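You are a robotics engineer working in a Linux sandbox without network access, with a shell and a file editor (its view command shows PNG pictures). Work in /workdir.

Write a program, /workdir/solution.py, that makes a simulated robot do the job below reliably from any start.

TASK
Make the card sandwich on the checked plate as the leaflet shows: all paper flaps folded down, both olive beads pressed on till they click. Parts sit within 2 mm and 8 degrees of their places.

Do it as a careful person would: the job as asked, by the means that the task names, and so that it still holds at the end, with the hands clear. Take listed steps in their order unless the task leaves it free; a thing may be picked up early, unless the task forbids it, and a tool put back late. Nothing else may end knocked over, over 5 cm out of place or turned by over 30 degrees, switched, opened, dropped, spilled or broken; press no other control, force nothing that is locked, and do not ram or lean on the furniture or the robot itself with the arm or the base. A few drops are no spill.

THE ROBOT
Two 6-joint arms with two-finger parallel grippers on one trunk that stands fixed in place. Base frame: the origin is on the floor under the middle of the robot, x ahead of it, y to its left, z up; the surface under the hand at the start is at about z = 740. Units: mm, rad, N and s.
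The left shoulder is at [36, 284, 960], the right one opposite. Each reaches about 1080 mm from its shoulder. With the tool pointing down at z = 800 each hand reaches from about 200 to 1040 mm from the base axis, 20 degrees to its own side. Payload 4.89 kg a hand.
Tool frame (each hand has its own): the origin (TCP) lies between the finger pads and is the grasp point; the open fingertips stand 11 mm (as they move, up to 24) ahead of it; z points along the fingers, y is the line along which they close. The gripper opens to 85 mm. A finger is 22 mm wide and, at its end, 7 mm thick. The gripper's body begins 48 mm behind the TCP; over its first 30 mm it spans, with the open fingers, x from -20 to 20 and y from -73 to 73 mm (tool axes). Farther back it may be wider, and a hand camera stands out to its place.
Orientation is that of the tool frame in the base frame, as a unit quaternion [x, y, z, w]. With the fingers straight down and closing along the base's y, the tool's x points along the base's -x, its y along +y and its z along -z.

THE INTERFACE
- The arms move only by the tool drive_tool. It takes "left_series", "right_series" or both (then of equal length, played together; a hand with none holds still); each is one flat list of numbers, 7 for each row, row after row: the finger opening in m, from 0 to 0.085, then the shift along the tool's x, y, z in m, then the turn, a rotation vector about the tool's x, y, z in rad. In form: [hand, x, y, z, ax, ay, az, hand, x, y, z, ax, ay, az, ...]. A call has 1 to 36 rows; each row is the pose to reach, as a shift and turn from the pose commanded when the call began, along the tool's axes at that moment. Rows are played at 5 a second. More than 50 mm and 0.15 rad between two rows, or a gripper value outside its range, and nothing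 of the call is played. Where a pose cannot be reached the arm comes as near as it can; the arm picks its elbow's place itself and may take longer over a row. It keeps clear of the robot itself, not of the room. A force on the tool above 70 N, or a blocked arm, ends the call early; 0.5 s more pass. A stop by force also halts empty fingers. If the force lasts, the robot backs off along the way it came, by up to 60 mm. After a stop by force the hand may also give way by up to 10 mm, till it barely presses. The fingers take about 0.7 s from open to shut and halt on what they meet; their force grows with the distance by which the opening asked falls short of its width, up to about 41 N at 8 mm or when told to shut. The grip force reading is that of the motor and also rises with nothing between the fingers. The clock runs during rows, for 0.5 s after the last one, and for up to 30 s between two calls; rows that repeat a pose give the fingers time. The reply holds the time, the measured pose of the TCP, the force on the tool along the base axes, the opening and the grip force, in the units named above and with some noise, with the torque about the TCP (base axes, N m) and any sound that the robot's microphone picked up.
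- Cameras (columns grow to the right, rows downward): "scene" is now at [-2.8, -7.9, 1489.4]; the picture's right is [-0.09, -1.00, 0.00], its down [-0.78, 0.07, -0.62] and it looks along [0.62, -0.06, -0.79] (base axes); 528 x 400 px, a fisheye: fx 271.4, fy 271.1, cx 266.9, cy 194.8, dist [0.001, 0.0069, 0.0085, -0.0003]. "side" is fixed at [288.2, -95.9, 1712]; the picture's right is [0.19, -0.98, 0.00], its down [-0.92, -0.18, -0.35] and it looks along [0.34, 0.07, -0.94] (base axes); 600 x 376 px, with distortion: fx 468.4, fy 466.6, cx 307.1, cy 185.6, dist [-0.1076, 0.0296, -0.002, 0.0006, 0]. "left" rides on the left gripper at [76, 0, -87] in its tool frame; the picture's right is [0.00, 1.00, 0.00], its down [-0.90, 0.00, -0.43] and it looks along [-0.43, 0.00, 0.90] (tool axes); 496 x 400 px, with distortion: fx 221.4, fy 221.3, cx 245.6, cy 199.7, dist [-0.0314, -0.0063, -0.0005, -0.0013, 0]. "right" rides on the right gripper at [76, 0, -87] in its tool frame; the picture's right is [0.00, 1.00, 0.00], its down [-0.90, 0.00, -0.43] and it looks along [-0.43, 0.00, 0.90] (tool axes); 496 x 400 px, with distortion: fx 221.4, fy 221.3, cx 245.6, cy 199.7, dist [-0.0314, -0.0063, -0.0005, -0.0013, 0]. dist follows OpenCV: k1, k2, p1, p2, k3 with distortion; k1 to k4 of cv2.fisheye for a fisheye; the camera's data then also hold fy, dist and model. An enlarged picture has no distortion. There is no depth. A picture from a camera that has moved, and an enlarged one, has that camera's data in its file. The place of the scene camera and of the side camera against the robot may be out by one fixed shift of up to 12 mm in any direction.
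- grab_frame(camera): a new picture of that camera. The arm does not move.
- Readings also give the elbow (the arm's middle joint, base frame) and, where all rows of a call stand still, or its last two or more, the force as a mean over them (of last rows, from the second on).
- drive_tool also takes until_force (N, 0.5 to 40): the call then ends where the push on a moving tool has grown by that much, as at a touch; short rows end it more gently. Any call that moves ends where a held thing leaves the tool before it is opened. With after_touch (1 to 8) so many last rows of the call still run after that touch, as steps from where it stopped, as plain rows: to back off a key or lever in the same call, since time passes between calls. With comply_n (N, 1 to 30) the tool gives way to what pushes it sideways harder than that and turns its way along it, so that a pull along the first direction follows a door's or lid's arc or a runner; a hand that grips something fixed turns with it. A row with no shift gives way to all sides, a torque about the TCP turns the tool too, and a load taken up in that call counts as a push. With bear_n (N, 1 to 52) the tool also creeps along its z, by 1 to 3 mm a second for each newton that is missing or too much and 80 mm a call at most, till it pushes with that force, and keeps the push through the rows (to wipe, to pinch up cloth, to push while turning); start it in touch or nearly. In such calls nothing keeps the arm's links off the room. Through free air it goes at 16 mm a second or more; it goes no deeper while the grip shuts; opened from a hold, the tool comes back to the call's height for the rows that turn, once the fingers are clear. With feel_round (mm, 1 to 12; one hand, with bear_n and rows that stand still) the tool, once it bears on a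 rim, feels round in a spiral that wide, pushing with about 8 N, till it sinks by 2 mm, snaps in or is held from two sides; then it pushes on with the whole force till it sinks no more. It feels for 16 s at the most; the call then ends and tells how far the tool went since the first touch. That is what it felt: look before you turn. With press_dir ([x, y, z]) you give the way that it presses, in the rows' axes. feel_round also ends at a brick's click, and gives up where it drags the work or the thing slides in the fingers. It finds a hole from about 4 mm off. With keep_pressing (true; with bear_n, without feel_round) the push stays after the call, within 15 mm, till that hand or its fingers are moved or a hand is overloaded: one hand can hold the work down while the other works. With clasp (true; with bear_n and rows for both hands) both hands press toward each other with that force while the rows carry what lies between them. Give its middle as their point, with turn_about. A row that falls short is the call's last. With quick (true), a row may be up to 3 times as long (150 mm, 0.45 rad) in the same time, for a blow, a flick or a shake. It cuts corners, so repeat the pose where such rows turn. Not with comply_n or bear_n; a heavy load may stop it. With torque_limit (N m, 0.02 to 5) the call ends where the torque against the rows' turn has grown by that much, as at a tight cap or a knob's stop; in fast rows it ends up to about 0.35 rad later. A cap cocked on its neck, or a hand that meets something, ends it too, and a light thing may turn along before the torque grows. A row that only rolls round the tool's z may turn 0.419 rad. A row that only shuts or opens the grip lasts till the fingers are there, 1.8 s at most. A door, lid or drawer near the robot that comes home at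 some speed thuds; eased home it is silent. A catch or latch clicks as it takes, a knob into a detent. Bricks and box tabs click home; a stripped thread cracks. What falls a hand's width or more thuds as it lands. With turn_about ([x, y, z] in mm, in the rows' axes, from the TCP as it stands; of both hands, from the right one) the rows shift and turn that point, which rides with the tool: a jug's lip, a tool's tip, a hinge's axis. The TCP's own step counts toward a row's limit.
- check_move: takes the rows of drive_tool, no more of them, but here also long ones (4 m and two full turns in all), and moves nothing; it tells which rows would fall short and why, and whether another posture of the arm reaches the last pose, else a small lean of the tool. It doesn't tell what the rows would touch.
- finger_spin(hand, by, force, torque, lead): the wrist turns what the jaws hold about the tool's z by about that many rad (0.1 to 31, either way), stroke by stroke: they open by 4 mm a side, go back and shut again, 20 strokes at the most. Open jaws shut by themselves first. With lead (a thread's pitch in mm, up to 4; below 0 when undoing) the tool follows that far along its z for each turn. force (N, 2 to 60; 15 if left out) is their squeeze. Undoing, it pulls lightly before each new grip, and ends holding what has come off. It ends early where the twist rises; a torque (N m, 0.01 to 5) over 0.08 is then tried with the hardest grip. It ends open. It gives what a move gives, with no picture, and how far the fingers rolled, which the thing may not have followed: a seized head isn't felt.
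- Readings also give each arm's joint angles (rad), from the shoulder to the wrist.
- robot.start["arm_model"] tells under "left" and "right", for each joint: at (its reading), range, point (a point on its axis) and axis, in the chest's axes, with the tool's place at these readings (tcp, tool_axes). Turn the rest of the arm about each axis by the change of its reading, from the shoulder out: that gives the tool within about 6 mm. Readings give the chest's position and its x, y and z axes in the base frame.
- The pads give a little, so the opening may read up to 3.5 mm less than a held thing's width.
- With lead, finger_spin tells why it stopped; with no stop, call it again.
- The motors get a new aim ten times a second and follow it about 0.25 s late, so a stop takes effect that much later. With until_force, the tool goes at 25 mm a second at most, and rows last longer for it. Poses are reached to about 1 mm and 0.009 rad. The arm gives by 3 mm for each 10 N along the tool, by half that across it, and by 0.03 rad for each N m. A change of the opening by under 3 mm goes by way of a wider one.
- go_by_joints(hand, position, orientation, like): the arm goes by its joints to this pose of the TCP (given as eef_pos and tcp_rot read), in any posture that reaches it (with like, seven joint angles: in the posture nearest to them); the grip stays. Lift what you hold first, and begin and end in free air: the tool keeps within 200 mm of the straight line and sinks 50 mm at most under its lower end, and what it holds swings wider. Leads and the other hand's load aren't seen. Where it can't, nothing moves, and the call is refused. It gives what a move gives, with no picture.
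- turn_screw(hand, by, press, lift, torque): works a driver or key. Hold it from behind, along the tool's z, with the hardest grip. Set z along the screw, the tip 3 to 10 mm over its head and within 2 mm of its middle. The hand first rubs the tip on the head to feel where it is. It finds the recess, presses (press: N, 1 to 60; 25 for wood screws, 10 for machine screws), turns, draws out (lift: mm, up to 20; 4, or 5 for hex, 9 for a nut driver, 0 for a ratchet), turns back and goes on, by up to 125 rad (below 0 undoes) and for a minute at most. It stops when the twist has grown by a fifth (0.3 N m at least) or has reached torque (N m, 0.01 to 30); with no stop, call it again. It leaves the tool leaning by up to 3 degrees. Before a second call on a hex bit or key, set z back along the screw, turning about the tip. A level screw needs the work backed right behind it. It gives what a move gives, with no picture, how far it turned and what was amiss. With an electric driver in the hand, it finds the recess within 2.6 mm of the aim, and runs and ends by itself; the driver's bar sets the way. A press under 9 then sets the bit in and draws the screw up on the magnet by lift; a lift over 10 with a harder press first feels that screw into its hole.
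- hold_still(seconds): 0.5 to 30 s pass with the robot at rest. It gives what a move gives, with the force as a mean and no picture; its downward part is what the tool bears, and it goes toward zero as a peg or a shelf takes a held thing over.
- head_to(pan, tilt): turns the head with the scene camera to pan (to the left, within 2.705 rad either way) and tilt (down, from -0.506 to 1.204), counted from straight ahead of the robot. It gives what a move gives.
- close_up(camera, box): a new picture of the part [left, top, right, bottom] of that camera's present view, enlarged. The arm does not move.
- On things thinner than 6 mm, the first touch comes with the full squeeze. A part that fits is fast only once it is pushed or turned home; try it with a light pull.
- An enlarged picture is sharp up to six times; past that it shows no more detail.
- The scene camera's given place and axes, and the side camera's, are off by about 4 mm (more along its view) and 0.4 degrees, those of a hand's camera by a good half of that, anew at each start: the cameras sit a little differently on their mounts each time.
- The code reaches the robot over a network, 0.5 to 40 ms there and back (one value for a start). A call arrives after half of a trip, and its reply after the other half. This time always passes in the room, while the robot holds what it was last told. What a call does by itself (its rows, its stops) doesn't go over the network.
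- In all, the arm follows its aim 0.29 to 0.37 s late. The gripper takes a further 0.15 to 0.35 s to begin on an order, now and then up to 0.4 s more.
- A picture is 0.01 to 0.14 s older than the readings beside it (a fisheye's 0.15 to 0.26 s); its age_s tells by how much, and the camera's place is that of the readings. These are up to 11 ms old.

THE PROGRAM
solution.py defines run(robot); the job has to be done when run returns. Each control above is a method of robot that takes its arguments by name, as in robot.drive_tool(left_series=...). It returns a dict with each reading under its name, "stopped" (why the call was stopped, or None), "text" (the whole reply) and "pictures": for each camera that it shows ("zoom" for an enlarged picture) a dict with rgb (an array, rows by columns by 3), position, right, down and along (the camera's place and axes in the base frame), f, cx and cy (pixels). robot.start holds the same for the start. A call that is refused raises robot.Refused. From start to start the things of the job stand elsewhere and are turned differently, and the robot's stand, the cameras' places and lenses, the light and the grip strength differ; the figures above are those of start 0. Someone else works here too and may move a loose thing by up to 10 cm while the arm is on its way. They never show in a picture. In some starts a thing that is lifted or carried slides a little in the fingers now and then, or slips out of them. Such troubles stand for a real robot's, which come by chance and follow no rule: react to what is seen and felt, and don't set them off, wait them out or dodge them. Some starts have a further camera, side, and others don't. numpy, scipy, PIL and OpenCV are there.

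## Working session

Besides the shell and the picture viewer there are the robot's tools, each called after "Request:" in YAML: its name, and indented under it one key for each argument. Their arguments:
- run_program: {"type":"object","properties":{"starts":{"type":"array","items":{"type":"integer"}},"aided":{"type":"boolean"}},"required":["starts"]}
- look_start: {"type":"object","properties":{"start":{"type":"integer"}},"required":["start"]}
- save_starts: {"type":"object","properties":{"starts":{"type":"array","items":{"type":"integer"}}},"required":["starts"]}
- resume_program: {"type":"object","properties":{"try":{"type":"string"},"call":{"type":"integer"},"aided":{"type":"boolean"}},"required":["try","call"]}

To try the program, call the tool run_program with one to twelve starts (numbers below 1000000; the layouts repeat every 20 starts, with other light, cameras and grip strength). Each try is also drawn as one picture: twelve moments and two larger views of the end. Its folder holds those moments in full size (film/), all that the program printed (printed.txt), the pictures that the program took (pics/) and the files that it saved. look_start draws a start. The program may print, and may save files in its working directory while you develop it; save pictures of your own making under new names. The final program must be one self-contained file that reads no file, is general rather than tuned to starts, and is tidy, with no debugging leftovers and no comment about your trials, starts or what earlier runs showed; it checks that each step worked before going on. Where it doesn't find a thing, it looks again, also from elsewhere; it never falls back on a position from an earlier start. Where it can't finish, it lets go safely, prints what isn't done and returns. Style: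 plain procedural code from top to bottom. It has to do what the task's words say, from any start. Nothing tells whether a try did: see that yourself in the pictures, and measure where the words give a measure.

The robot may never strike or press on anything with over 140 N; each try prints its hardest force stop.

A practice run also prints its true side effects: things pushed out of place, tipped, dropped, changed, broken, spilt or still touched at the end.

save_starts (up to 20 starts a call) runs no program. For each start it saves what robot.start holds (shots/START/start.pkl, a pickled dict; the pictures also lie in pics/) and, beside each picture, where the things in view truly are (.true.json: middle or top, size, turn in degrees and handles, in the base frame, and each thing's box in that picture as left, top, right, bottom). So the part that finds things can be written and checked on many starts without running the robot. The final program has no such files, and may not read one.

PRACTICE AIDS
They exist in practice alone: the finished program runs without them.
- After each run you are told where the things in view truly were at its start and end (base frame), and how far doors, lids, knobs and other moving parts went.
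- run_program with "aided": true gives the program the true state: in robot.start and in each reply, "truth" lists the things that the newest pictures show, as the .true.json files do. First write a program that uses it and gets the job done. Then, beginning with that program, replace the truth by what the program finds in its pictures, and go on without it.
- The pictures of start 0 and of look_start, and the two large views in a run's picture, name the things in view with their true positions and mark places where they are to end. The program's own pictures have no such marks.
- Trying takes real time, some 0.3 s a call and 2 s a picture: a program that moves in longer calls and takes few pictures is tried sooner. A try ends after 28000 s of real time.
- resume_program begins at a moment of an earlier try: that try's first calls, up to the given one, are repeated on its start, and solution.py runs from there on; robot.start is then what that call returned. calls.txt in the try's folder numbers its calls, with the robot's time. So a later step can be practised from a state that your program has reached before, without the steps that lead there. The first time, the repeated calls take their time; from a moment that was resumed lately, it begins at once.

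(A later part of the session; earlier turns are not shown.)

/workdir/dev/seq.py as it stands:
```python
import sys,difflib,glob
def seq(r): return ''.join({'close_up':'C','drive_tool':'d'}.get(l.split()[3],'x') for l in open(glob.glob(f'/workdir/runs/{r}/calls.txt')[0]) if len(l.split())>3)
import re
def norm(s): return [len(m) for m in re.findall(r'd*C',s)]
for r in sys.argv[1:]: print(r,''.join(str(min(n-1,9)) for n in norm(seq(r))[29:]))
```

Request:
run_program:
  starts: [148,149,150,151,152,153,154,155,156,157]

```text
start 148: the program ran to its end; ended at 539 s after 352 calls; force stops 0; side effects: none; picture: runs/050_start148/film.png
truly, at the start (base frame, mm): pale bread tile middle [607.0, 115.0, 767.0], turned -90.0 degrees; punched lettuce card middle [783.0, -265.0, 766.0], turned -86.0 degrees; punched ham card middle [783.0, 195.0, 766.0], turned -96.0 degrees; punched cheese card middle [783.0, -160.0, 766.0], turned -82.0 degrees; punched onion card middle [695.0, -265.0, 766.0], turned -93.0 degrees; dark bread tile middle [607.0, -185.0, 767.0], turned -90.0 degrees; punched bacon card middle [695.0, 90.0, 766.0], turned -86.0 degrees; punched tomato card middle [783.0, 90.0, 766.0], turned -96.0 degrees; punched egg card middle [695.0, 195.0, 766.0], turned -82.0 degrees; seeded bread tile middle [695.0, -160.0, 767.0], turned -90.0 degrees; olive bead middle [616.0, -131.0, 762.0], turned -80.0 degrees; olive bead middle [549.0, -173.0, 750.0], turned 121.0 degrees; pale bread tile left flap middle [607.0, 145.0, 775.0], turned to 70.0 degrees (shut 180.0, open 0.0); pale bread tile near flap middle [574.0, 115.0, 775.0], turned to 60.0 degrees (shut 180.0, open 0.0); pale bread tile far flap middle [639.0, 115.0,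 775.0], turned to 64.0 degrees (shut 180.0, open 0.0); dark bread tile right flap middle [607.0, -216.0, 775.0], turned to 67.0 degrees (shut 180.0, open 0.0)
truly, at the end (base frame, mm): pale bread tile middle [663.0, -37.0, 769.0], turned -90.0 degrees; punched lettuce card middle [664.0, -38.0, 774.0], turned -91.0 degrees; punched ham card middle [663.0, -38.0, 777.0], turned -90.0 degrees; punched cheese card middle [664.0, -38.0, 780.0], turned -90.0 degrees; punched onion card middle [663.0, -38.0, 783.0], turned -90.0 degrees; dark bread tile middle [663.0, -38.0, 788.0], turned -90.0 degrees; punched bacon card middle [664.0, -38.0, 793.0], turned -91.0 degrees; punched tomato card middle [663.0, -37.0, 796.0], turned -90.0 degrees; punched egg card middle [663.0, -37.0, 799.0], turned -90.0 degrees; seeded bread tile middle [663.0, -37.0, 804.0], turned -90.0 degrees; olive bead middle [674.0, -49.0, 819.0], turned -123.0 degrees; olive bead middle [653.0, -27.0, 819.0], turned 74.0 degrees; blue napkin middle [694.0, -508.0, 764.0], its own corners [[749.0, -451.0, 779.0], [685.0, -461.0, 753.0], [642.0, -610.0, 773.0], [772.0, -535.0, 754.0]], 25% lying open; yellow napkin middle [781.0, 440.0, 763.0], its own corners [[733.0, 455.0, 740.0], [703.0, 406.0, 792.0], [880.0, 419.0, 768.0], [821.0, 405.0, 740.0]], 20% lying open
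truly, parts that move: pale bread tile left flap turns from 180 (shut) to 0 (open) degrees: 70 at the start, 69.9 to 180 on the way, 180 at the end; pale bread tile near flap turns from 180 (shut) to 0 (open) degrees: 60 at the start, 60 to 180 on the way, 180 at the end; pale bread tile far flap turns from 180 (shut) to 0 (open) degrees: 64 at the start, 64 to 180 on the way, 180 at the end; dark bread tile right flap turns from 180 (shut) to 0 (open) degrees: 67 at the start, 66.9 to 180 on the way, 180 at the end; dark bread tile far flap turns from 180 (shut) to 0 (open) degrees: 64 at the start, 64 to 180 on the way, 180 at the end; dark bread tile left flap turns from 180 (shut) to 0 (open) degrees: 70 at the start, 69.8 to 180 on the way, 180 at the end; dark bread tile near flap turns from 180 (shut) to 0 (open) degrees: 60 at the start, 60 to 180 on the way, 180 at the end; pale bread tile right flap turns from 180 (shut) to 0 (open) degrees: 67 at the start, 67 to 180 on the way, 180 at the end

start 149: the program ran to its end; ended at 593 s after 380 calls; force stops 0; side effects: none; picture: runs/050_start149/film.png
truly, at the start (base frame, mm): pale bread tile middle [557.0, 65.0, 767.0], turned -90.0 degrees; punched lettuce card middle [733.0, -315.0, 766.0], turned -86.0 degrees; punched ham card middle [733.0, 145.0, 766.0], turned -96.0 degrees; punched cheese card middle [733.0, -210.0, 766.0], turned -82.0 degrees; punched onion card middle [645.0, -315.0, 766.0], turned -93.0 degrees; dark bread tile middle [557.0, -235.0, 767.0], turned -90.0 degrees; punched bacon card middle [645.0, 40.0, 766.0], turned -86.0 degrees; punched tomato card middle [733.0, 40.0, 766.0], turned -96.0 degrees; punched egg card middle [645.0, 145.0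, 766.0], turned -82.0 degrees; seeded bread tile middle [645.0, -210.0, 767.0], turned -90.0 degrees; olive bead middle [789.0, -254.0, 750.0], turned 93.0 degrees; olive bead middle [810.0, -50.0, 749.0], turned 108.0 degrees; dark bread tile right flap middle [557.0, -266.0, 775.0], turned to 67.0 degrees (shut 180.0, open 0.0); dark bread tile far flap middle [590.0, -235.0, 775.0], turned to 64.0 degrees (shut 180.0, open 0.0); pale bread tile left flap middle [557.0, 96.0, 775.0], turned to 70.0 degrees (shut 180.0, open 0.0); pale bread tile far flap middle [589.0, 65.0, 775.0], turned to 64.0 degrees (shut 180.0, open 0.0)
truly, at the end (base frame, mm): pale bread tile middle [615.0, -85.0, 769.0], turned -90.0 degrees; punched lettuce card middle [614.0, -85.0, 774.0], turned -89.0 degrees; punched ham card middle [615.0, -85.0, 777.0], turned -89.0 degrees; punched cheese card middle [614.0, -85.0, 780.0], turned -89.0 degrees; punched onion card middle [615.0, -85.0, 783.0], turned -89.0 degrees; dark bread tile middle [614.0, -85.0, 788.0], turned -89.0 degrees; punched bacon card middle [615.0, -85.0, 793.0], turned -89.0 degrees; punched tomato card middle [615.0, -85.0, 796.0], turned -90.0 degrees; punched egg card middle [615.0, -85.0, 799.0], turned -90.0 degrees; seeded bread tile middle [615.0, -85.0, 804.0], turned -89.0 degrees; olive bead middle [604.0, -74.0, 819.0], turned 48.0 degrees; olive bead middle [626.0, -96.0, 819.0], turned -21.0 degrees; blue napkin middle [644.0, -557.0, 764.0], its own corners [[699.0, -501.0, 779.0], [635.0, -511.0, 753.0], [592.0, -660.0, 773.0], [722.0, -585.0, 754.0]], 25% lying open; yellow napkin middle [730.0, 391.0, 763.0], its own corners [[683.0, 405.0, 740.0], [653.0, 356.0, 792.0], [830.0, 369.0, 768.0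], [771.0, 355.0, 740.0]], 20% lying open; dark bread tile right flap middle [615.0, -108.0, 791.0], turned to 180.0 degrees (shut 180.0, open 0.0); dark bread tile near flap middle [589.0, -85.0, 791.0], turned to 180.0 degrees (shut 180.0, open 0.0)
truly, parts that move: dark bread tile right flap turns from 180 (shut) to 0 (open) degrees: 67 at the start, 66.9 to 180 on the way, 180 at the end; dark bread tile far flap turns from 180 (shut) to 0 (open) degrees: 64 at the start, 64 to 180 on the way, 180 at the end; pale bread tile left flap turns from 180 (shut) to 0 (open) degrees: 70 at the start, 69.9 to 180 on the way, 180 at the end; pale bread tile far flap turns from 180 (shut) to 0 (open) degrees: 64 at the start, 64 to 180 on the way, 180 at the end; dark bread tile near flap turns from 180 (shut) to 0 (open) degrees: 60 at the start, 60 to 180 on the way, 180 at the end; dark bread tile left flap turns from 180 (shut) to 0 (open) degrees: 70 at the start, 69.8 to 180 on the way, 180 at the end; pale bread tile right flap turns from 180 (shut) to 0 (open) degrees: 67 at the start, 67 to 180 on the way, 180 at the end; pale bread tile near flap turns from 180 (shut) to 0 (open) degrees: 60 at the start, 60 to 180 on the way, 180 at the end

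start 150: the program ran to its end; ended at 576 s after 366 calls; force stops 0; side effects: none; picture: runs/050_start150/film.png
truly, at the start (base frame, mm): pale bread tile middle [607.0, 115.0, 767.0], turned -90.0 degrees; punched lettuce card middle [783.0, -265.0, 766.0], turned -86.0 degrees; punched ham card middle [783.0, 195.0, 766.0], turned -96.0 degrees; punched cheese card middle [783.0, -160.0, 766.0], turned -82.0 degrees; punched onion card middle [695.0, -265.0, 766.0], turned -93.0 degrees; dark bread tile middle [607.0, -185.0, 767.0], turned -90.0 degrees; punched bacon card middle [695.0, 90.0, 766.0], turned -86.0 degrees; punched tomato card middle [783.0, 90.0, 766.0], turned -96.0 degrees; punched egg card middle [695.0, 195.0, 766.0], turned -82.0 degrees; seeded bread tile middle [695.0, -160.0, 767.0], turned -90.0 degrees; olive bead middle [636.0, 228.0, 762.0], turned -18.0 degrees; olive bead middle [765.0, -97.0, 762.0], turned -45.0 degrees; pale bread tile left flap middle [607.0, 146.0, 775.0], turned to 70.0 degrees (shut 180.0, open 0.0); pale bread tile near flap middle [574.0, 115.0, 775.0], turned to 60.0 degrees (shut 180.0, open 0.0); pale bread tile far flap middle [639.0, 115.0, 775.0], turned to 64.0 degrees (shut 180.0, open 0.0); pale bread tile right flap middle [607.0, 84.0, 775.0], turned to 67.0 degrees (shut 180.0, open 0.0)
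truly, at the end (base frame, mm): pale bread tile middle [665.0, -35.0, 769.0], turned -90.0 degrees; punched lettuce card middle [666.0, -36.0, 774.0], turned -92.0 degrees; punched ham card middle [666.0, -36.0, 777.0], turned -92.0 degrees; punched cheese card middle [666.0, -36.0, 780.0], turned -90.0 degrees; punched onion card middle [666.0, -36.0, 783.0], turned -90.0 degrees; dark bread tile middle [666.0, -36.0, 788.0], turned -90.0 degrees; punched bacon card middle [666.0, -35.0, 793.0], turned -90.0 degrees; punched tomato card middle [666.0, -35.0, 796.0], turned -90.0 degrees; punched egg card middle [666.0, -35.0, 799.0], turned -90.0 degrees; seeded bread tile middle [665.0, -35.0, 804.0], turned -90.0 degrees; olive bead middle [654.0, -25.0, 819.0], turned 27.0 degrees; olive bead middle [676.0, -47.0, 819.0], turned -90.0 degrees; blue napkin middle [694.0, -507.0, 764.0], its own corners [[749.0, -451.0, 779.0], [685.0, -461.0, 753.0], [642.0, -610.0, 773.0], [772.0, -535.0, 754.0]], 25% lying open; yellow napkin middle [780.0, 441.0, 763.0], its own corners [[733.0, 455.0, 740.0], [703.0, 406.0, 792.0], [880.0, 419.0, 768.0], [821.0, 405.0, 740.0]], 20% lying open
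truly, parts that move: pale bread tile left flap turns from 180 (shut) to 0 (open) degrees: 70 at the start, 69.9 to 180 on the way, 180 at the end; pale bread tile near flap turns from 180 (shut) to 0 (open) degrees: 60 at the start, 60 to 180 on the way, 180 at the end; pale bread tile far flap turns from 180 (shut) to 0 (open) degrees: 64 at the start, 64 to 180 on the way, 180 at the end; pale bread tile right flap turns from 180 (shut) to 0 (open) degrees: 67 at the start, 67 to 180 on the way, 180 at the end; dark bread tile right flap turns from 180 (shut) to 0 (open) degrees: 67 at the start, 66.9 to 180 on the way, 180 at the end; dark bread tile far flap turns from 180 (shut) to 0 (open) degrees: 64 at the start, 64 to 180 on the way, 180 at the end; dark bread tile near flap turns from 180 (shut) to 0 (open) degrees: 60 at the start, 60 to 180 on the way, 180 at the end; dark bread tile left flap turns from 180 (shut) to 0 (open) degrees: 70 at the start, 69.8 to 180 on the way, 180 at the end

start 151: the program ran to its end; ended at 565 s after 358 calls; force stops 0; side effects: none; picture: runs/050_start151/film.png
truly, at the start (base frame, mm): pale bread tile middle [557.0, 115.0, 767.0], turned -90.0 degrees; punched lettuce card middle [733.0, -265.0, 766.0], turned -86.0 degrees; punched ham card middle [733.0, 195.0, 766.0], turned -96.0 degrees; punched cheese card middle [733.0, -160.0, 766.0], turned -82.0 degrees; punched onion card middle [645.0, -265.0, 766.0], turned -93.0 degrees; dark bread tile middle [557.0, -185.0, 767.0], turned -90.0 degrees; punched bacon card middle [645.0, 90.0, 766.0], turned -86.0 degrees; punched tomato card middle [733.0, 90.0, 766.0], turned -96.0 degrees; punched egg card middle [645.0, 195.0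, 766.0], turned -82.0 degrees; seeded bread tile middle [645.0, -160.0, 767.0], turned -90.0 degrees; olive bead middle [729.0, 261.0, 750.0], turned 40.0 degrees; olive bead middle [560.0, 170.0, 762.0], turned -178.0 degrees; dark bread tile right flap middle [557.0, -216.0, 775.0], turned to 67.0 degrees (shut 180.0, open 0.0); dark bread tile far flap middle [590.0, -185.0, 775.0], turned to 64.0 degrees (shut 180.0, open 0.0); blue napkin middle [644.0, -507.0, 764.0], its own corners [[699.0, -451.0, 779.0], [635.0, -461.0, 753.0], [592.0, -610.0, 773.0], [722.0, -535.0, 754.0]], 25% lying open; pale bread tile far flap middle [589.0, 115.0, 775.0], turned to 64.0 degrees (shut 180.0, open 0.0)
truly, at the end (base frame, mm): pale bread tile middle [616.0, -35.0, 769.0], turned -89.0 degrees; punched lettuce card middle [616.0, -35.0, 774.0], turned -89.0 degrees; punched ham card middle [616.0, -34.0, 777.0], turned -89.0 degrees; punched cheese card middle [616.0, -34.0, 780.0], turned -89.0 degrees; punched onion card middle [616.0, -34.0, 783.0], turned -89.0 degrees; dark bread tile middle [617.0, -34.0, 788.0], turned -89.0 degrees; punched bacon card middle [616.0, -35.0, 793.0], turned -89.0 degrees; punched tomato card middle [617.0, -35.0, 796.0], turned -89.0 degrees; punched egg card middle [616.0, -35.0, 799.0], turned -90.0 degrees; seeded bread tile middle [616.0, -35.0, 804.0], turned -90.0 degrees; olive bead middle [627.0, -45.0, 819.0], turned 85.0 degrees; olive bead middle [605.0, -24.0, 819.0], turned 138.0 degrees; blue napkin middle [644.0, -507.0, 764.0], its own corners [[699.0, -451.0, 779.0], [635.0, -461.0, 753.0], [592.0, -610.0, 773.0], [722.0, -535.0, 754.0]], 25% lying open; yellow napkin middle [730.0, 441.0, 763.0], its own corners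 [[683.0, 455.0, 740.0], [653.0, 406.0, 792.0], [830.0, 419.0, 768.0], [771.0, 405.0, 740.0]], 20% lying open
truly, parts that move: dark bread tile right flap turns from 180 (shut) to 0 (open) degrees: 67 at the start, 66.9 to 180 on the way, 180 at the end; dark bread tile far flap turns from 180 (shut) to 0 (open) degrees: 64 at the start, 64 to 180 on the way, 180 at the end; pale bread tile far flap turns from 180 (shut) to 0 (open) degrees: 64 at the start, 64 to 180 on the way, 180 at the end; dark bread tile left flap turns from 180 (shut) to 0 (open) degrees: 70 at the start, 69.8 to 180 on the way, 180 at the end; dark bread tile near flap turns from 180 (shut) to 0 (open) degrees: 60 at the start, 60 to 180 on the way, 180 at the end; pale bread tile right flap turns from 180 (shut) to 0 (open) degrees: 67 at the start, 67 to 180 on the way, 180 at the end; pale bread tile near flap turns from 180 (shut) to 0 (open) degrees: 60 at the start, 60 to 180 on the way, 180 at the end; pale bread tile left flap turns from 180 (shut) to 0 (open) degrees: 70 at the start, 69.9 to 180 on the way, 180 at the end

start 152: the program ran to its end; ended at 560 s after 354 calls; force stops 0; side effects: none; picture: runs/050_start152/film.png
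truly, at the start (base frame, mm): pale bread tile middle [607.0, 15.0, 767.0], turned -90.0 degrees; punched lettuce card middle [783.0, -365.0, 766.0], turned -86.0 degrees; punched ham card middle [783.0, 95.0, 766.0], turned -96.0 degrees; punched cheese card middle [783.0, -260.0, 766.0], turned -82.0 degrees; punched onion card middle [695.0, -365.0, 766.0], turned -93.0 degrees; dark bread tile middle [607.0, -285.0, 767.0], turned -90.0 degrees; punched bacon card middle [695.0, -10.0, 766.0], turned -86.0 degrees; punched tomato card middle [783.0, -10.0, 766.0], turned -96.0 degrees; punched egg card middle [695.0, 95.0, 766.0], turned -82.0 degrees; seeded bread tile middle [695.0, -260.0, 767.0], turned -90.0 degrees; olive bead middle [779.0, -176.0, 762.0], turned -127.0 degrees; olive bead middle [861.0, 99.0, 750.0], turned -44.0 degrees; pale bread tile left flap middle [607.0, 46.0, 775.0], turned to 70.0 degrees (shut 180.0, open 0.0); blue napkin middle [694.0, -607.0, 764.0], its own corners [[749.0, -551.0, 779.0], [685.0, -561.0, 753.0], [642.0, -710.0, 773.0], [772.0, -635.0, 754.0]], 25% lying open; pale bread tile near flap middle [574.0, 15.0, 775.0], turned to 60.0 degrees (shut 180.0, open 0.0); dark bread tile right flap middle [607.0, -316.0, 775.0], turned to 67.0 degrees (shut 180.0, open 0.0)
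truly, at the end (base frame, mm): pale bread tile middle [665.0, -135.0, 769.0], turned -90.0 degrees; punched lettuce card middle [665.0, -135.0, 774.0], turned -90.0 degrees; punched ham card middle [665.0, -135.0, 777.0], turned -90.0 degrees; punched cheese card middle [665.0, -135.0, 780.0], turned -89.0 degrees; punched onion card middle [666.0, -135.0, 783.0], turned -90.0 degrees; dark bread tile middle [666.0, -135.0, 788.0], turned -90.0 degrees; punched bacon card middle [666.0, -135.0, 793.0], turned -90.0 degrees; punched tomato card middle [665.0, -135.0, 796.0], turned -90.0 degrees; punched egg card middle [665.0, -135.0, 799.0], turned -90.0 degrees; seeded bread tile middle [665.0, -134.0, 804.0], turned -90.0 degrees; olive bead middle [654.0, -124.0, 819.0], turned 157.0 degrees; olive bead middle [676.0, -146.0, 819.0], turned -90.0 degrees; blue napkin middle [694.0, -607.0, 764.0], its own corners [[749.0, -551.0, 779.0], [685.0, -561.0, 753.0], [642.0, -710.0, 773.0], [772.0, -635.0, 754.0]], 25% lying open; dark bread tile right flap middle [666.0, -159.0, 791.0], turned to 180.0 degrees (shut 180.0, open 0.0); dark bread tile near flap middle [640.0, -135.0, 791.0], turned to 180.0 degrees (shut 180.0, open 0.0); pale bread tile right flap middle [665.0, -158.0, 772.0], turned to 180.0 degrees (shut 180.0, open 0.0)
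truly, parts that move: pale bread tile left flap turns from 180 (shut) to 0 (open) degrees: 70 at the start, 69.9 to 180 on the way, 180 at the end; pale bread tile near flap turns from 180 (shut) to 0 (open) degrees: 60 at the start, 60 to 180 on the way, 180 at the end; dark bread tile right flap turns from 180 (shut) to 0 (open) degrees: 67 at the start, 66.9 to 180 on the way, 180 at the end; dark bread tile near flap turns from 180 (shut) to 0 (open) degrees: 60 at the start, 60 to 180 on the way, 180 at the end; dark bread tile far flap turns from 180 (shut) to 0 (open) degrees: 64 at the start, 64 to 180 on the way, 180 at the end; dark bread tile left flap turns from 180 (shut) to 0 (open) degrees: 70 at the start, 69.8 to 180 on the way, 180 at the end; pale bread tile right flap turns from 180 (shut) to 0 (open) degrees: 67 at the start, 67 to 180 on the way, 180 at the end; pale bread tile far flap turns from 180 (shut) to 0 (open) degrees: 64 at the start, 64 to 180 on the way, 180 at the end

start 153: the program ran to its end; ended at 546 s after 350 calls; force stops 0; side effects: none; picture: runs/050_start153/film.png
truly, at the start (base frame, mm): pale bread tile middle [557.0, 115.0, 767.0], turned -90.0 degrees; punched lettuce card middle [733.0, -265.0, 766.0], turned -86.0 degrees; punched ham card middle [733.0, 195.0, 766.0], turned -96.0 degrees; punched cheese card middle [733.0, -160.0, 766.0], turned -82.0 degrees; punched onion card middle [645.0, -265.0, 766.0], turned -93.0 degrees; dark bread tile middle [557.0, -185.0, 767.0], turned -90.0 degrees; punched bacon card middle [645.0, 90.0, 766.0], turned -86.0 degrees; punched tomato card middle [733.0, 90.0, 766.0], turned -96.0 degrees; punched egg card middle [645.0, 195.0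, 766.0], turned -82.0 degrees; seeded bread tile middle [645.0, -160.0, 767.0], turned -90.0 degrees; olive bead middle [470.0, -197.0, 750.0], turned 100.0 degrees; olive bead middle [491.0, -128.0, 750.0], turned 138.0 degrees; pale bread tile left flap middle [557.0, 145.0, 775.0], turned to 70.0 degrees (shut 180.0, open 0.0); blue napkin middle [644.0, -508.0, 764.0], its own corners [[699.0, -451.0, 779.0], [635.0, -461.0, 753.0], [592.0, -610.0, 773.0], [722.0, -535.0, 754.0]], 25% lying open; pale bread tile far flap middle [589.0, 115.0, 775.0], turned to 64.0 degrees (shut 180.0, open 0.0); dark bread tile right flap middle [557.0, -216.0, 775.0], turned to 67.0 degrees (shut 180.0, open 0.0)
truly, at the end (base frame, mm): pale bread tile middle [616.0, -35.0, 769.0], turned -90.0 degrees; punched lettuce card middle [616.0, -35.0, 774.0], turned -92.0 degrees; punched ham card middle [616.0, -35.0, 777.0], turned -92.0 degrees; punched cheese card middle [616.0, -35.0, 780.0], turned -92.0 degrees; punched onion card middle [616.0, -35.0, 783.0], turned -90.0 degrees; dark bread tile middle [616.0, -35.0, 788.0], turned -90.0 degrees; punched bacon card middle [616.0, -35.0, 793.0], turned -90.0 degrees; punched tomato card middle [616.0, -34.0, 796.0], turned -90.0 degrees; punched egg card middle [616.0, -35.0, 799.0], turned -90.0 degrees; seeded bread tile middle [616.0, -35.0, 804.0], turned -90.0 degrees; olive bead middle [605.0, -24.0, 819.0], turned 57.0 degrees; olive bead middle [627.0, -46.0, 819.0], turned 93.0 degrees; blue napkin middle [644.0, -508.0, 764.0], its own corners [[699.0, -451.0, 779.0], [635.0, -461.0, 753.0], [592.0, -610.0, 773.0], [722.0, -535.0, 754.0]], 25% lying open; yellow napkin middle [731.0, 440.0, 763.0], its own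 corners [[683.0, 455.0, 740.0], [653.0, 406.0, 792.0], [830.0, 419.0, 768.0], [771.0, 405.0, 740.0]], 20% lying open; dark bread tile right flap middle [616.0, -59.0, 791.0], turned to 180.0 degrees (shut 180.0, open 0.0)
truly, parts that move: pale bread tile left flap turns from 180 (shut) to 0 (open) degrees: 70 at the start, 69.9 to 180 on the way, 180 at the end; pale bread tile far flap turns from 180 (shut) to 0 (open) degrees: 64 at the start, 64 to 180 on the way, 180 at the end; dark bread tile right flap turns from 180 (shut) to 0 (open) degrees: 67 at the start, 66.9 to 180 on the way, 180 at the end; dark bread tile far flap turns from 180 (shut) to 0 (open) degrees: 64 at the start, 64 to 180 on the way, 180 at the end; dark bread tile near flap turns from 180 (shut) to 0 (open) degrees: 60 at the start, 60 to 180 on the way, 180 at the end; dark bread tile left flap turns from 180 (shut) to 0 (open) degrees: 70 at the start, 69.8 to 180 on the way, 180 at the end; pale bread tile right flap turns from 180 (shut) to 0 (open) degrees: 67 at the start, 67 to 180 on the way, 180 at the end; pale bread tile near flap turns from 180 (shut) to 0 (open) degrees: 60 at the start, 60 to 180 on the way, 180 at the end

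start 154: the program ran to its end; ended at 548 s after 353 calls; force stops 0; side effects: none; picture: runs/050_start154/film.png
truly, at the start (base frame, mm): pale bread tile middle [557.0, 115.0, 767.0], turned -90.0 degrees; punched lettuce card middle [733.0, -265.0, 766.0], turned -86.0 degrees; punched ham card middle [733.0, 195.0, 766.0], turned -96.0 degrees; punched cheese card middle [733.0, -160.0, 766.0], turned -82.0 degrees; punched onion card middle [645.0, -265.0, 766.0], turned -93.0 degrees; dark bread tile middle [557.0, -185.0, 767.0], turned -90.0 degrees; punched bacon card middle [645.0, 90.0, 766.0], turned -86.0 degrees; punched tomato card middle [733.0, 90.0, 766.0], turned -96.0 degrees; punched egg card middle [645.0, 195.0, 766.0], turned -82.0 degrees; seeded bread tile middle [645.0, -160.0, 767.0], turned -90.0 degrees; olive bead middle [524.0, -77.0, 762.0], turned 53.0 degrees; olive bead middle [544.0, -133.0, 762.0], turned 145.0 degrees; dark bread tile right flap middle [557.0, -216.0, 775.0], turned to 67.0 degrees (shut 180.0, open 0.0); dark bread tile far flap middle [589.0, -185.0, 775.0], turned to 64.0 degrees (shut 180.0, open 0.0); dark bread tile near flap middle [524.0, -185.0, 775.0], turned to 60.0 degrees (shut 180.0, open 0.0); dark bread tile left flap middle [557.0, -155.0, 775.0], turned to 70.0 degrees (shut 180.0, open 0.0)
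truly, at the end (base frame, mm): pale bread tile middle [615.0, -35.0, 769.0], turned -90.0 degrees; punched lettuce card middle [615.0, -35.0, 774.0], turned -90.0 degrees; punched ham card middle [615.0, -35.0, 777.0], turned -90.0 degrees; punched cheese card middle [615.0, -35.0, 780.0], turned -90.0 degrees; punched onion card middle [615.0, -35.0, 783.0], turned -90.0 degrees; dark bread tile middle [615.0, -35.0, 788.0], turned -90.0 degrees; punched bacon card middle [615.0, -35.0, 793.0], turned -90.0 degrees; punched tomato card middle [615.0, -35.0, 796.0], turned -90.0 degrees; punched egg card middle [615.0, -35.0, 799.0], turned -89.0 degrees; seeded bread tile middle [615.0, -35.0, 804.0], turned -89.0 degrees; olive bead middle [604.0, -24.0, 819.0], turned 10.0 degrees; olive bead middle [626.0, -46.0, 819.0], turned 102.0 degrees; blue napkin middle [644.0, -508.0, 764.0], its own corners [[699.0, -451.0, 779.0], [635.0, -461.0, 753.0], [592.0, -610.0, 773.0], [722.0, -535.0, 754.0]], 25% lying open; yellow napkin middle [731.0, 440.0, 763.0], its own corners [[683.0, 455.0, 740.0], [653.0, 406.0, 792.0], [830.0, 419.0, 768.0], [771.0, 405.0, 740.0]], 20% lying open; dark bread tile right flap middle [616.0, -59.0, 791.0], turned to 180.0 degrees (shut 180.0, open 0.0)
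truly, parts that move: dark bread tile right flap turns from 180 (shut) to 0 (open) degrees: 67 at the start, 66.9 to 180 on the way, 180 at the end; dark bread tile far flap turns from 180 (shut) to 0 (open) degrees: 64 at the start, 64 to 180 on the way, 180 at the end; dark bread tile near flap turns from 180 (shut) to 0 (open) degrees: 60 at the start, 60 to 180 on the way, 180 at the end; dark bread tile left flap turns from 180 (shut) to 0 (open) degrees: 70 at the start, 69.8 to 180 on the way, 180 at the end; pale bread tile right flap turns from 180 (shut) to 0 (open) degrees: 67 at the start, 67 to 180 on the way, 180 at the end; pale bread tile far flap turns from 180 (shut) to 0 (open) degrees: 64 at the start, 64 to 180 on the way, 180 at the end; pale bread tile near flap turns from 180 (shut) to 0 (open) degrees: 60 at the start, 60 to 180 on the way, 180 at the end; pale bread tile left flap turns from 180 (shut) to 0 (open) degrees: 70 at the start, 69.9 to 180 on the way, 180 at the end

start 155: the program ran to its end; ended at 541 s after 355 calls; force stops 0; side effects: none; picture: runs/050_start155/film.png
truly, at the start (base frame, mm): pale bread tile middle [557.0, 115.0, 767.0], turned -90.0 degrees; punched lettuce card middle [733.0, -265.0, 766.0], turned -86.0 degrees; punched ham card middle [733.0, 195.0, 766.0], turned -96.0 degrees; punched cheese card middle [733.0, -160.0, 766.0], turned -82.0 degrees; punched onion card middle [645.0, -265.0, 766.0], turned -93.0 degrees; dark bread tile middle [557.0, -185.0, 767.0], turned -90.0 degrees; punched bacon card middle [645.0, 90.0, 766.0], turned -86.0 degrees; punched tomato card middle [733.0, 90.0, 766.0], turned -96.0 degrees; punched egg card middle [645.0, 195.0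, 766.0], turned -82.0 degrees; seeded bread tile middle [645.0, -160.0, 767.0], turned -90.0 degrees; olive bead middle [791.0, 90.0, 750.0], turned 142.0 degrees; olive bead middle [462.0, -89.0, 750.0], turned -161.0 degrees; dark bread tile right flap middle [557.0, -216.0, 775.0], turned to 67.0 degrees (shut 180.0, open 0.0); pale bread tile left flap middle [557.0, 146.0, 775.0], turned to 70.0 degrees (shut 180.0, open 0.0); dark bread tile far flap middle [590.0, -185.0, 775.0], turned to 64.0 degrees (shut 180.0, open 0.0); pale bread tile near flap middle [524.0, 115.0, 775.0], turned to 60.0 degrees (shut 180.0, open 0.0)
truly, at the end (base frame, mm): pale bread tile middle [615.0, -36.0, 769.0], turned -90.0 degrees; punched lettuce card middle [615.0, -35.0, 774.0], turned -90.0 degrees; punched ham card middle [615.0, -35.0, 777.0], turned -89.0 degrees; punched cheese card middle [615.0, -35.0, 780.0], turned -89.0 degrees; punched onion card middle [615.0, -35.0, 783.0], turned -89.0 degrees; dark bread tile middle [615.0, -35.0, 788.0], turned -89.0 degrees; punched bacon card middle [615.0, -36.0, 793.0], turned -90.0 degrees; punched tomato card middle [614.0, -35.0, 796.0], turned -89.0 degrees; punched egg card middle [615.0, -35.0, 799.0], turned -89.0 degrees; seeded bread tile middle [614.0, -35.0, 804.0], turned -89.0 degrees; olive bead middle [626.0, -46.0, 819.0], turned 98.0 degrees; olive bead middle [604.0, -24.0, 819.0], turned 156.0 degrees; blue napkin middle [644.0, -507.0, 764.0], its own corners [[699.0, -451.0, 779.0], [635.0, -461.0, 753.0], [592.0, -610.0, 773.0], [722.0, -535.0, 754.0]], 25% lying open; yellow napkin middle [730.0, 441.0, 763.0], its own corners [[683.0, 455.0, 740.0], [653.0, 406.0, 792.0], [830.0, 419.0,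 768.0], [771.0, 405.0, 740.0]], 20% lying open; dark bread tile right flap middle [615.0, -58.0, 791.0], turned to 180.0 degrees (shut 180.0, open 0.0)
truly, parts that move: dark bread tile right flap turns from 180 (shut) to 0 (open) degrees: 67 at the start, 66.9 to 180 on the way, 180 at the end; pale bread tile left flap turns from 180 (shut) to 0 (open) degrees: 70 at the start, 69.9 to 180 on the way, 180 at the end; dark bread tile far flap turns from 180 (shut) to 0 (open) degrees: 64 at the start, 64 to 180 on the way, 180 at the end; pale bread tile near flap turns from 180 (shut) to 0 (open) degrees: 60 at the start, 60 to 180 on the way, 180 at the end; dark bread tile near flap turns from 180 (shut) to 0 (open) degrees: 60 at the start, 60 to 180 on the way, 180 at the end; dark bread tile left flap turns from 180 (shut) to 0 (open) degrees: 70 at the start, 69.8 to 180 on the way, 180 at the end; pale bread tile right flap turns from 180 (shut) to 0 (open) degrees: 67 at the start, 67 to 180 on the way, 180 at the end; pale bread tile far flap turns from 180 (shut) to 0 (open) degrees: 64 at the start, 64 to 180 on the way, 180 at the end

start 156: the program ran to its end; ended at 619 s after 378 calls; force stops 0; side effects: none; picture: runs/050_start156/film.png
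truly, at the start (base frame, mm): pale bread tile middle [657.0, 115.0, 767.0], turned -90.0 degrees; punched lettuce card middle [833.0, -265.0, 766.0], turned -86.0 degrees; punched ham card middle [833.0, 195.0, 766.0], turned -96.0 degrees; punched cheese card middle [833.0, -160.0, 766.0], turned -82.0 degrees; punched onion card middle [745.0, -265.0, 766.0], turned -93.0 degrees; dark bread tile middle [657.0, -185.0, 767.0], turned -90.0 degrees; punched bacon card middle [745.0, 90.0, 766.0], turned -86.0 degrees; punched tomato card middle [833.0, 90.0, 766.0], turned -96.0 degrees; punched egg card middle [745.0, 195.0, 766.0], turned -82.0 degrees; seeded bread tile middle [745.0, -160.0, 767.0], turned -90.0 degrees; olive bead middle [643.0, 227.0, 762.0], turned -179.0 degrees; olive bead middle [649.0, -334.0, 748.0], turned -163.0 degrees; dark bread tile right flap middle [657.0, -216.0, 775.0], turned to 67.0 degrees (shut 180.0, open 0.0); dark bread tile near flap middle [624.0, -185.0, 775.0], turned to 60.0 degrees (shut 180.0, open 0.0); dark bread tile far flap middle [689.0, -185.0, 775.0], turned to 64.0 degrees (shut 180.0, open 0.0); pale bread tile left flap middle [657.0, 145.0, 775.0], turned to 70.0 degrees (shut 180.0, open 0.0)
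truly, at the end (base frame, mm): pale bread tile middle [715.0, -34.0, 769.0], turned -90.0 degrees; punched lettuce card middle [716.0, -34.0, 774.0], turned -89.0 degrees; punched ham card middle [715.0, -35.0, 777.0], turned -90.0 degrees; punched cheese card middle [716.0, -34.0, 780.0], turned -91.0 degrees; punched onion card middle [715.0, -34.0, 783.0], turned -90.0 degrees; dark bread tile middle [715.0, -34.0, 788.0], turned -90.0 degrees; punched bacon card middle [716.0, -34.0, 793.0], turned -90.0 degrees; punched tomato card middle [715.0, -34.0, 796.0], turned -90.0 degrees; punched egg card middle [716.0, -34.0, 799.0], turned -90.0 degrees; seeded bread tile middle [716.0, -34.0, 804.0], turned -90.0 degrees; olive bead middle [704.0, -23.0, 819.0], turned -133.0 degrees; olive bead middle [727.0, -45.0, 819.0], turned -64.0 degrees; blue napkin middle [744.0, -508.0, 764.0], its own corners [[799.0, -451.0, 779.0], [735.0, -461.0, 753.0], [692.0, -610.0, 773.0], [822.0, -535.0, 754.0]], 25% lying open; yellow napkin middle [831.0, 440.0, 763.0], its own corners [[783.0, 455.0, 740.0], [753.0, 406.0, 792.0], [930.0, 419.0, 768.0], [871.0, 405.0, 740.0]], 20% lying open
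truly, parts that move: dark bread tile right flap turns from 180 (shut) to 0 (open) degrees: 67 at the start, 66.9 to 180 on the way, 180 at the end; dark bread tile near flap turns from 180 (shut) to 0 (open) degrees: 60 at the start, 60 to 180 on the way, 180 at the end; dark bread tile far flap turns from 180 (shut) to 0 (open) degrees: 64 at the start, 64 to 180 on the way, 180 at the end; pale bread tile left flap turns from 180 (shut) to 0 (open) degrees: 70 at the start, 69.9 to 180 on the way, 180 at the end; dark bread tile left flap turns from 180 (shut) to 0 (open) degrees: 70 at the start, 69.8 to 180 on the way, 180 at the end; pale bread tile right flap turns from 180 (shut) to 0 (open) degrees: 67 at the start, 67 to 180 on the way, 180 at the end; pale bread tile far flap turns from 180 (shut) to 0 (open) degrees: 64 at the start, 64 to 180 on the way, 180 at the end; pale bread tile near flap turns from 180 (shut) to 0 (open) degrees: 60 at the start, 60 to 180 on the way, 180 at the end

start 157: the program ran to its end; ended at 544 s after 353 calls; force stops 0; side effects: none; picture: runs/050_start157/film.png
truly, at the start (base frame, mm): pale bread tile middle [557.0, 115.0, 767.0], turned -90.0 degrees; punched lettuce card middle [733.0, -265.0, 766.0], turned -86.0 degrees; punched ham card middle [733.0, 195.0, 766.0], turned -96.0 degrees; punched cheese card middle [733.0, -160.0, 766.0], turned -82.0 degrees; punched onion card middle [645.0, -265.0, 766.0], turned -93.0 degrees; dark bread tile middle [557.0, -185.0, 767.0], turned -90.0 degrees; punched bacon card middle [645.0, 90.0, 766.0], turned -86.0 degrees; punched tomato card middle [733.0, 90.0, 766.0], turned -96.0 degrees; punched egg card middle [645.0, 195.0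, 766.0], turned -82.0 degrees; seeded bread tile middle [645.0, -160.0, 767.0], turned -90.0 degrees; olive bead middle [823.0, 204.0, 750.0], turned -99.0 degrees; olive bead middle [734.0, 12.0, 762.0], turned -136.0 degrees; pale bread tile left flap middle [557.0, 145.0, 775.0], turned to 70.0 degrees (shut 180.0, open 0.0); pale bread tile far flap middle [589.0, 115.0, 775.0], turned to 64.0 degrees (shut 180.0, open 0.0); pale bread tile near flap middle [524.0, 115.0, 775.0], turned to 60.0 degrees (shut 180.0, open 0.0); pale bread tile right flap middle [557.0, 84.0, 775.0], turned to 67.0 degrees (shut 180.0, open 0.0)
truly, at the end (base frame, mm): pale bread tile middle [614.0, -37.0, 769.0], turned -90.0 degrees; punched lettuce card middle [614.0, -37.0, 774.0], turned -90.0 degrees; punched ham card middle [614.0, -37.0, 777.0], turned -90.0 degrees; punched cheese card middle [615.0, -37.0, 780.0], turned -90.0 degrees; punched onion card middle [615.0, -36.0, 783.0], turned -90.0 degrees; dark bread tile middle [614.0, -36.0, 788.0], turned -90.0 degrees; punched bacon card middle [614.0, -37.0, 793.0], turned -90.0 degrees; punched tomato card middle [614.0, -37.0, 796.0], turned -90.0 degrees; punched egg card middle [614.0, -37.0, 799.0], turned -89.0 degrees; seeded bread tile middle [614.0, -37.0, 804.0], turned -89.0 degrees; olive bead middle [625.0, -48.0, 819.0], turned -146.0 degrees; olive bead middle [603.0, -26.0, 819.0], turned -136.0 degrees; blue napkin middle [644.0, -508.0, 764.0], its own corners [[699.0, -451.0, 779.0], [635.0, -461.0, 753.0], [592.0, -610.0, 773.0], [722.0, -535.0, 754.0]], 25% lying open; yellow napkin middle [731.0, 440.0, 763.0], its own corners [[683.0, 455.0, 740.0], [653.0, 406.0, 792.0], [830.0, 419.0,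 768.0], [771.0, 405.0, 740.0]], 20% lying open; dark bread tile right flap middle [614.0, -60.0, 791.0], turned to 180.0 degrees (shut 180.0, open 0.0)
truly, parts that move: pale bread tile left flap turns from 180 (shut) to 0 (open) degrees: 70 at the start, 69.9 to 180 on the way, 180 at the end; pale bread tile far flap turns from 180 (shut) to 0 (open) degrees: 64 at the start, 64 to 180 on the way, 180 at the end; pale bread tile near flap turns from 180 (shut) to 0 (open) degrees: 60 at the start, 60 to 180 on the way, 180 at the end; pale bread tile right flap turns from 180 (shut) to 0 (open) degrees: 67 at the start, 67 to 180 on the way, 180 at the end; dark bread tile right flap turns from 180 (shut) to 0 (open) degrees: 67 at the start, 66.9 to 180 on the way, 180 at the end; dark bread tile far flap turns from 180 (shut) to 0 (open) degrees: 64 at the start, 64 to 180 on the way, 180 at the end; dark bread tile near flap turns from 180 (shut) to 0 (open) degrees: 60 at the start, 60 to 180 on the way, 180 at the end; dark bread tile left flap turns from 180 (shut) to 0 (open) degrees: 70 at the start, 69.8 to 180 on the way, 180 at the end
```

```bash
cd /workdir; wc -c runs/050_*/printed.txt | head -12; sed -i 's/\[29:\]/[33:]/' dev/seq.py; python dev/seq.py $(cd runs; ls -d 050_*); tail -n 12 runs/050_start150/calls.txt | cut -c1-160
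```

```text
0 runs/050_start148/printed.txt
0 runs/050_start149/printed.txt
0 runs/050_start150/printed.txt
0 runs/050_start151/printed.txt
0 runs/050_start152/printed.txt
0 runs/050_start153/printed.txt
0 runs/050_start154/printed.txt
0 runs/050_start155/printed.txt
0 runs/050_start156/printed.txt
0 runs/050_start157/printed.txt
0 total
050_start148 212310625421231062123106212310611231061123106254212310611231061123105212310511124912112481
050_start149 2123106254212310621231062123106112310611231062542123106112310611231062123105111248111112912461271
050_start150 212310625425421231062123106212310611231061123106254212310611231061123106212310621124712112471
050_start151 21231072542123106212310621231061123106112310625421231061123106112310305212310521124711112591
050_start152 2123106254212310621231062123106112310611231062542123106112310611231062123105111248111112491
050_start153 212310625421231062123106212310611231061123106254212310611231061123106212310511124712112471
050_start154 21231062542123106212310621231061123106112310625411212310611231061123105212310511124812112461
050_start155 2123106254212310621231062123106112310611231062542123106112310611231062123105111249111112491
050_start156 212310625421231062123106212310611231061123106254212310611231061123106212310521124812112912451271
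050_start157 2123106254212310621231062123106112310611231062542123106112310611231052123105211248111112481
355 558.2 s close_up
356 562.9 s drive_tool
357 563.7 s drive_tool
358 564.5 s drive_tool
359 565.4 s drive_tool
360 568.0 s drive_tool
361 569.0 s drive_tool
362 571.5 s drive_tool
363 571.5 s close_up
364 573.1 s drive_tool
365 573.1 s close_up
366 575.8 s drive_tool
```

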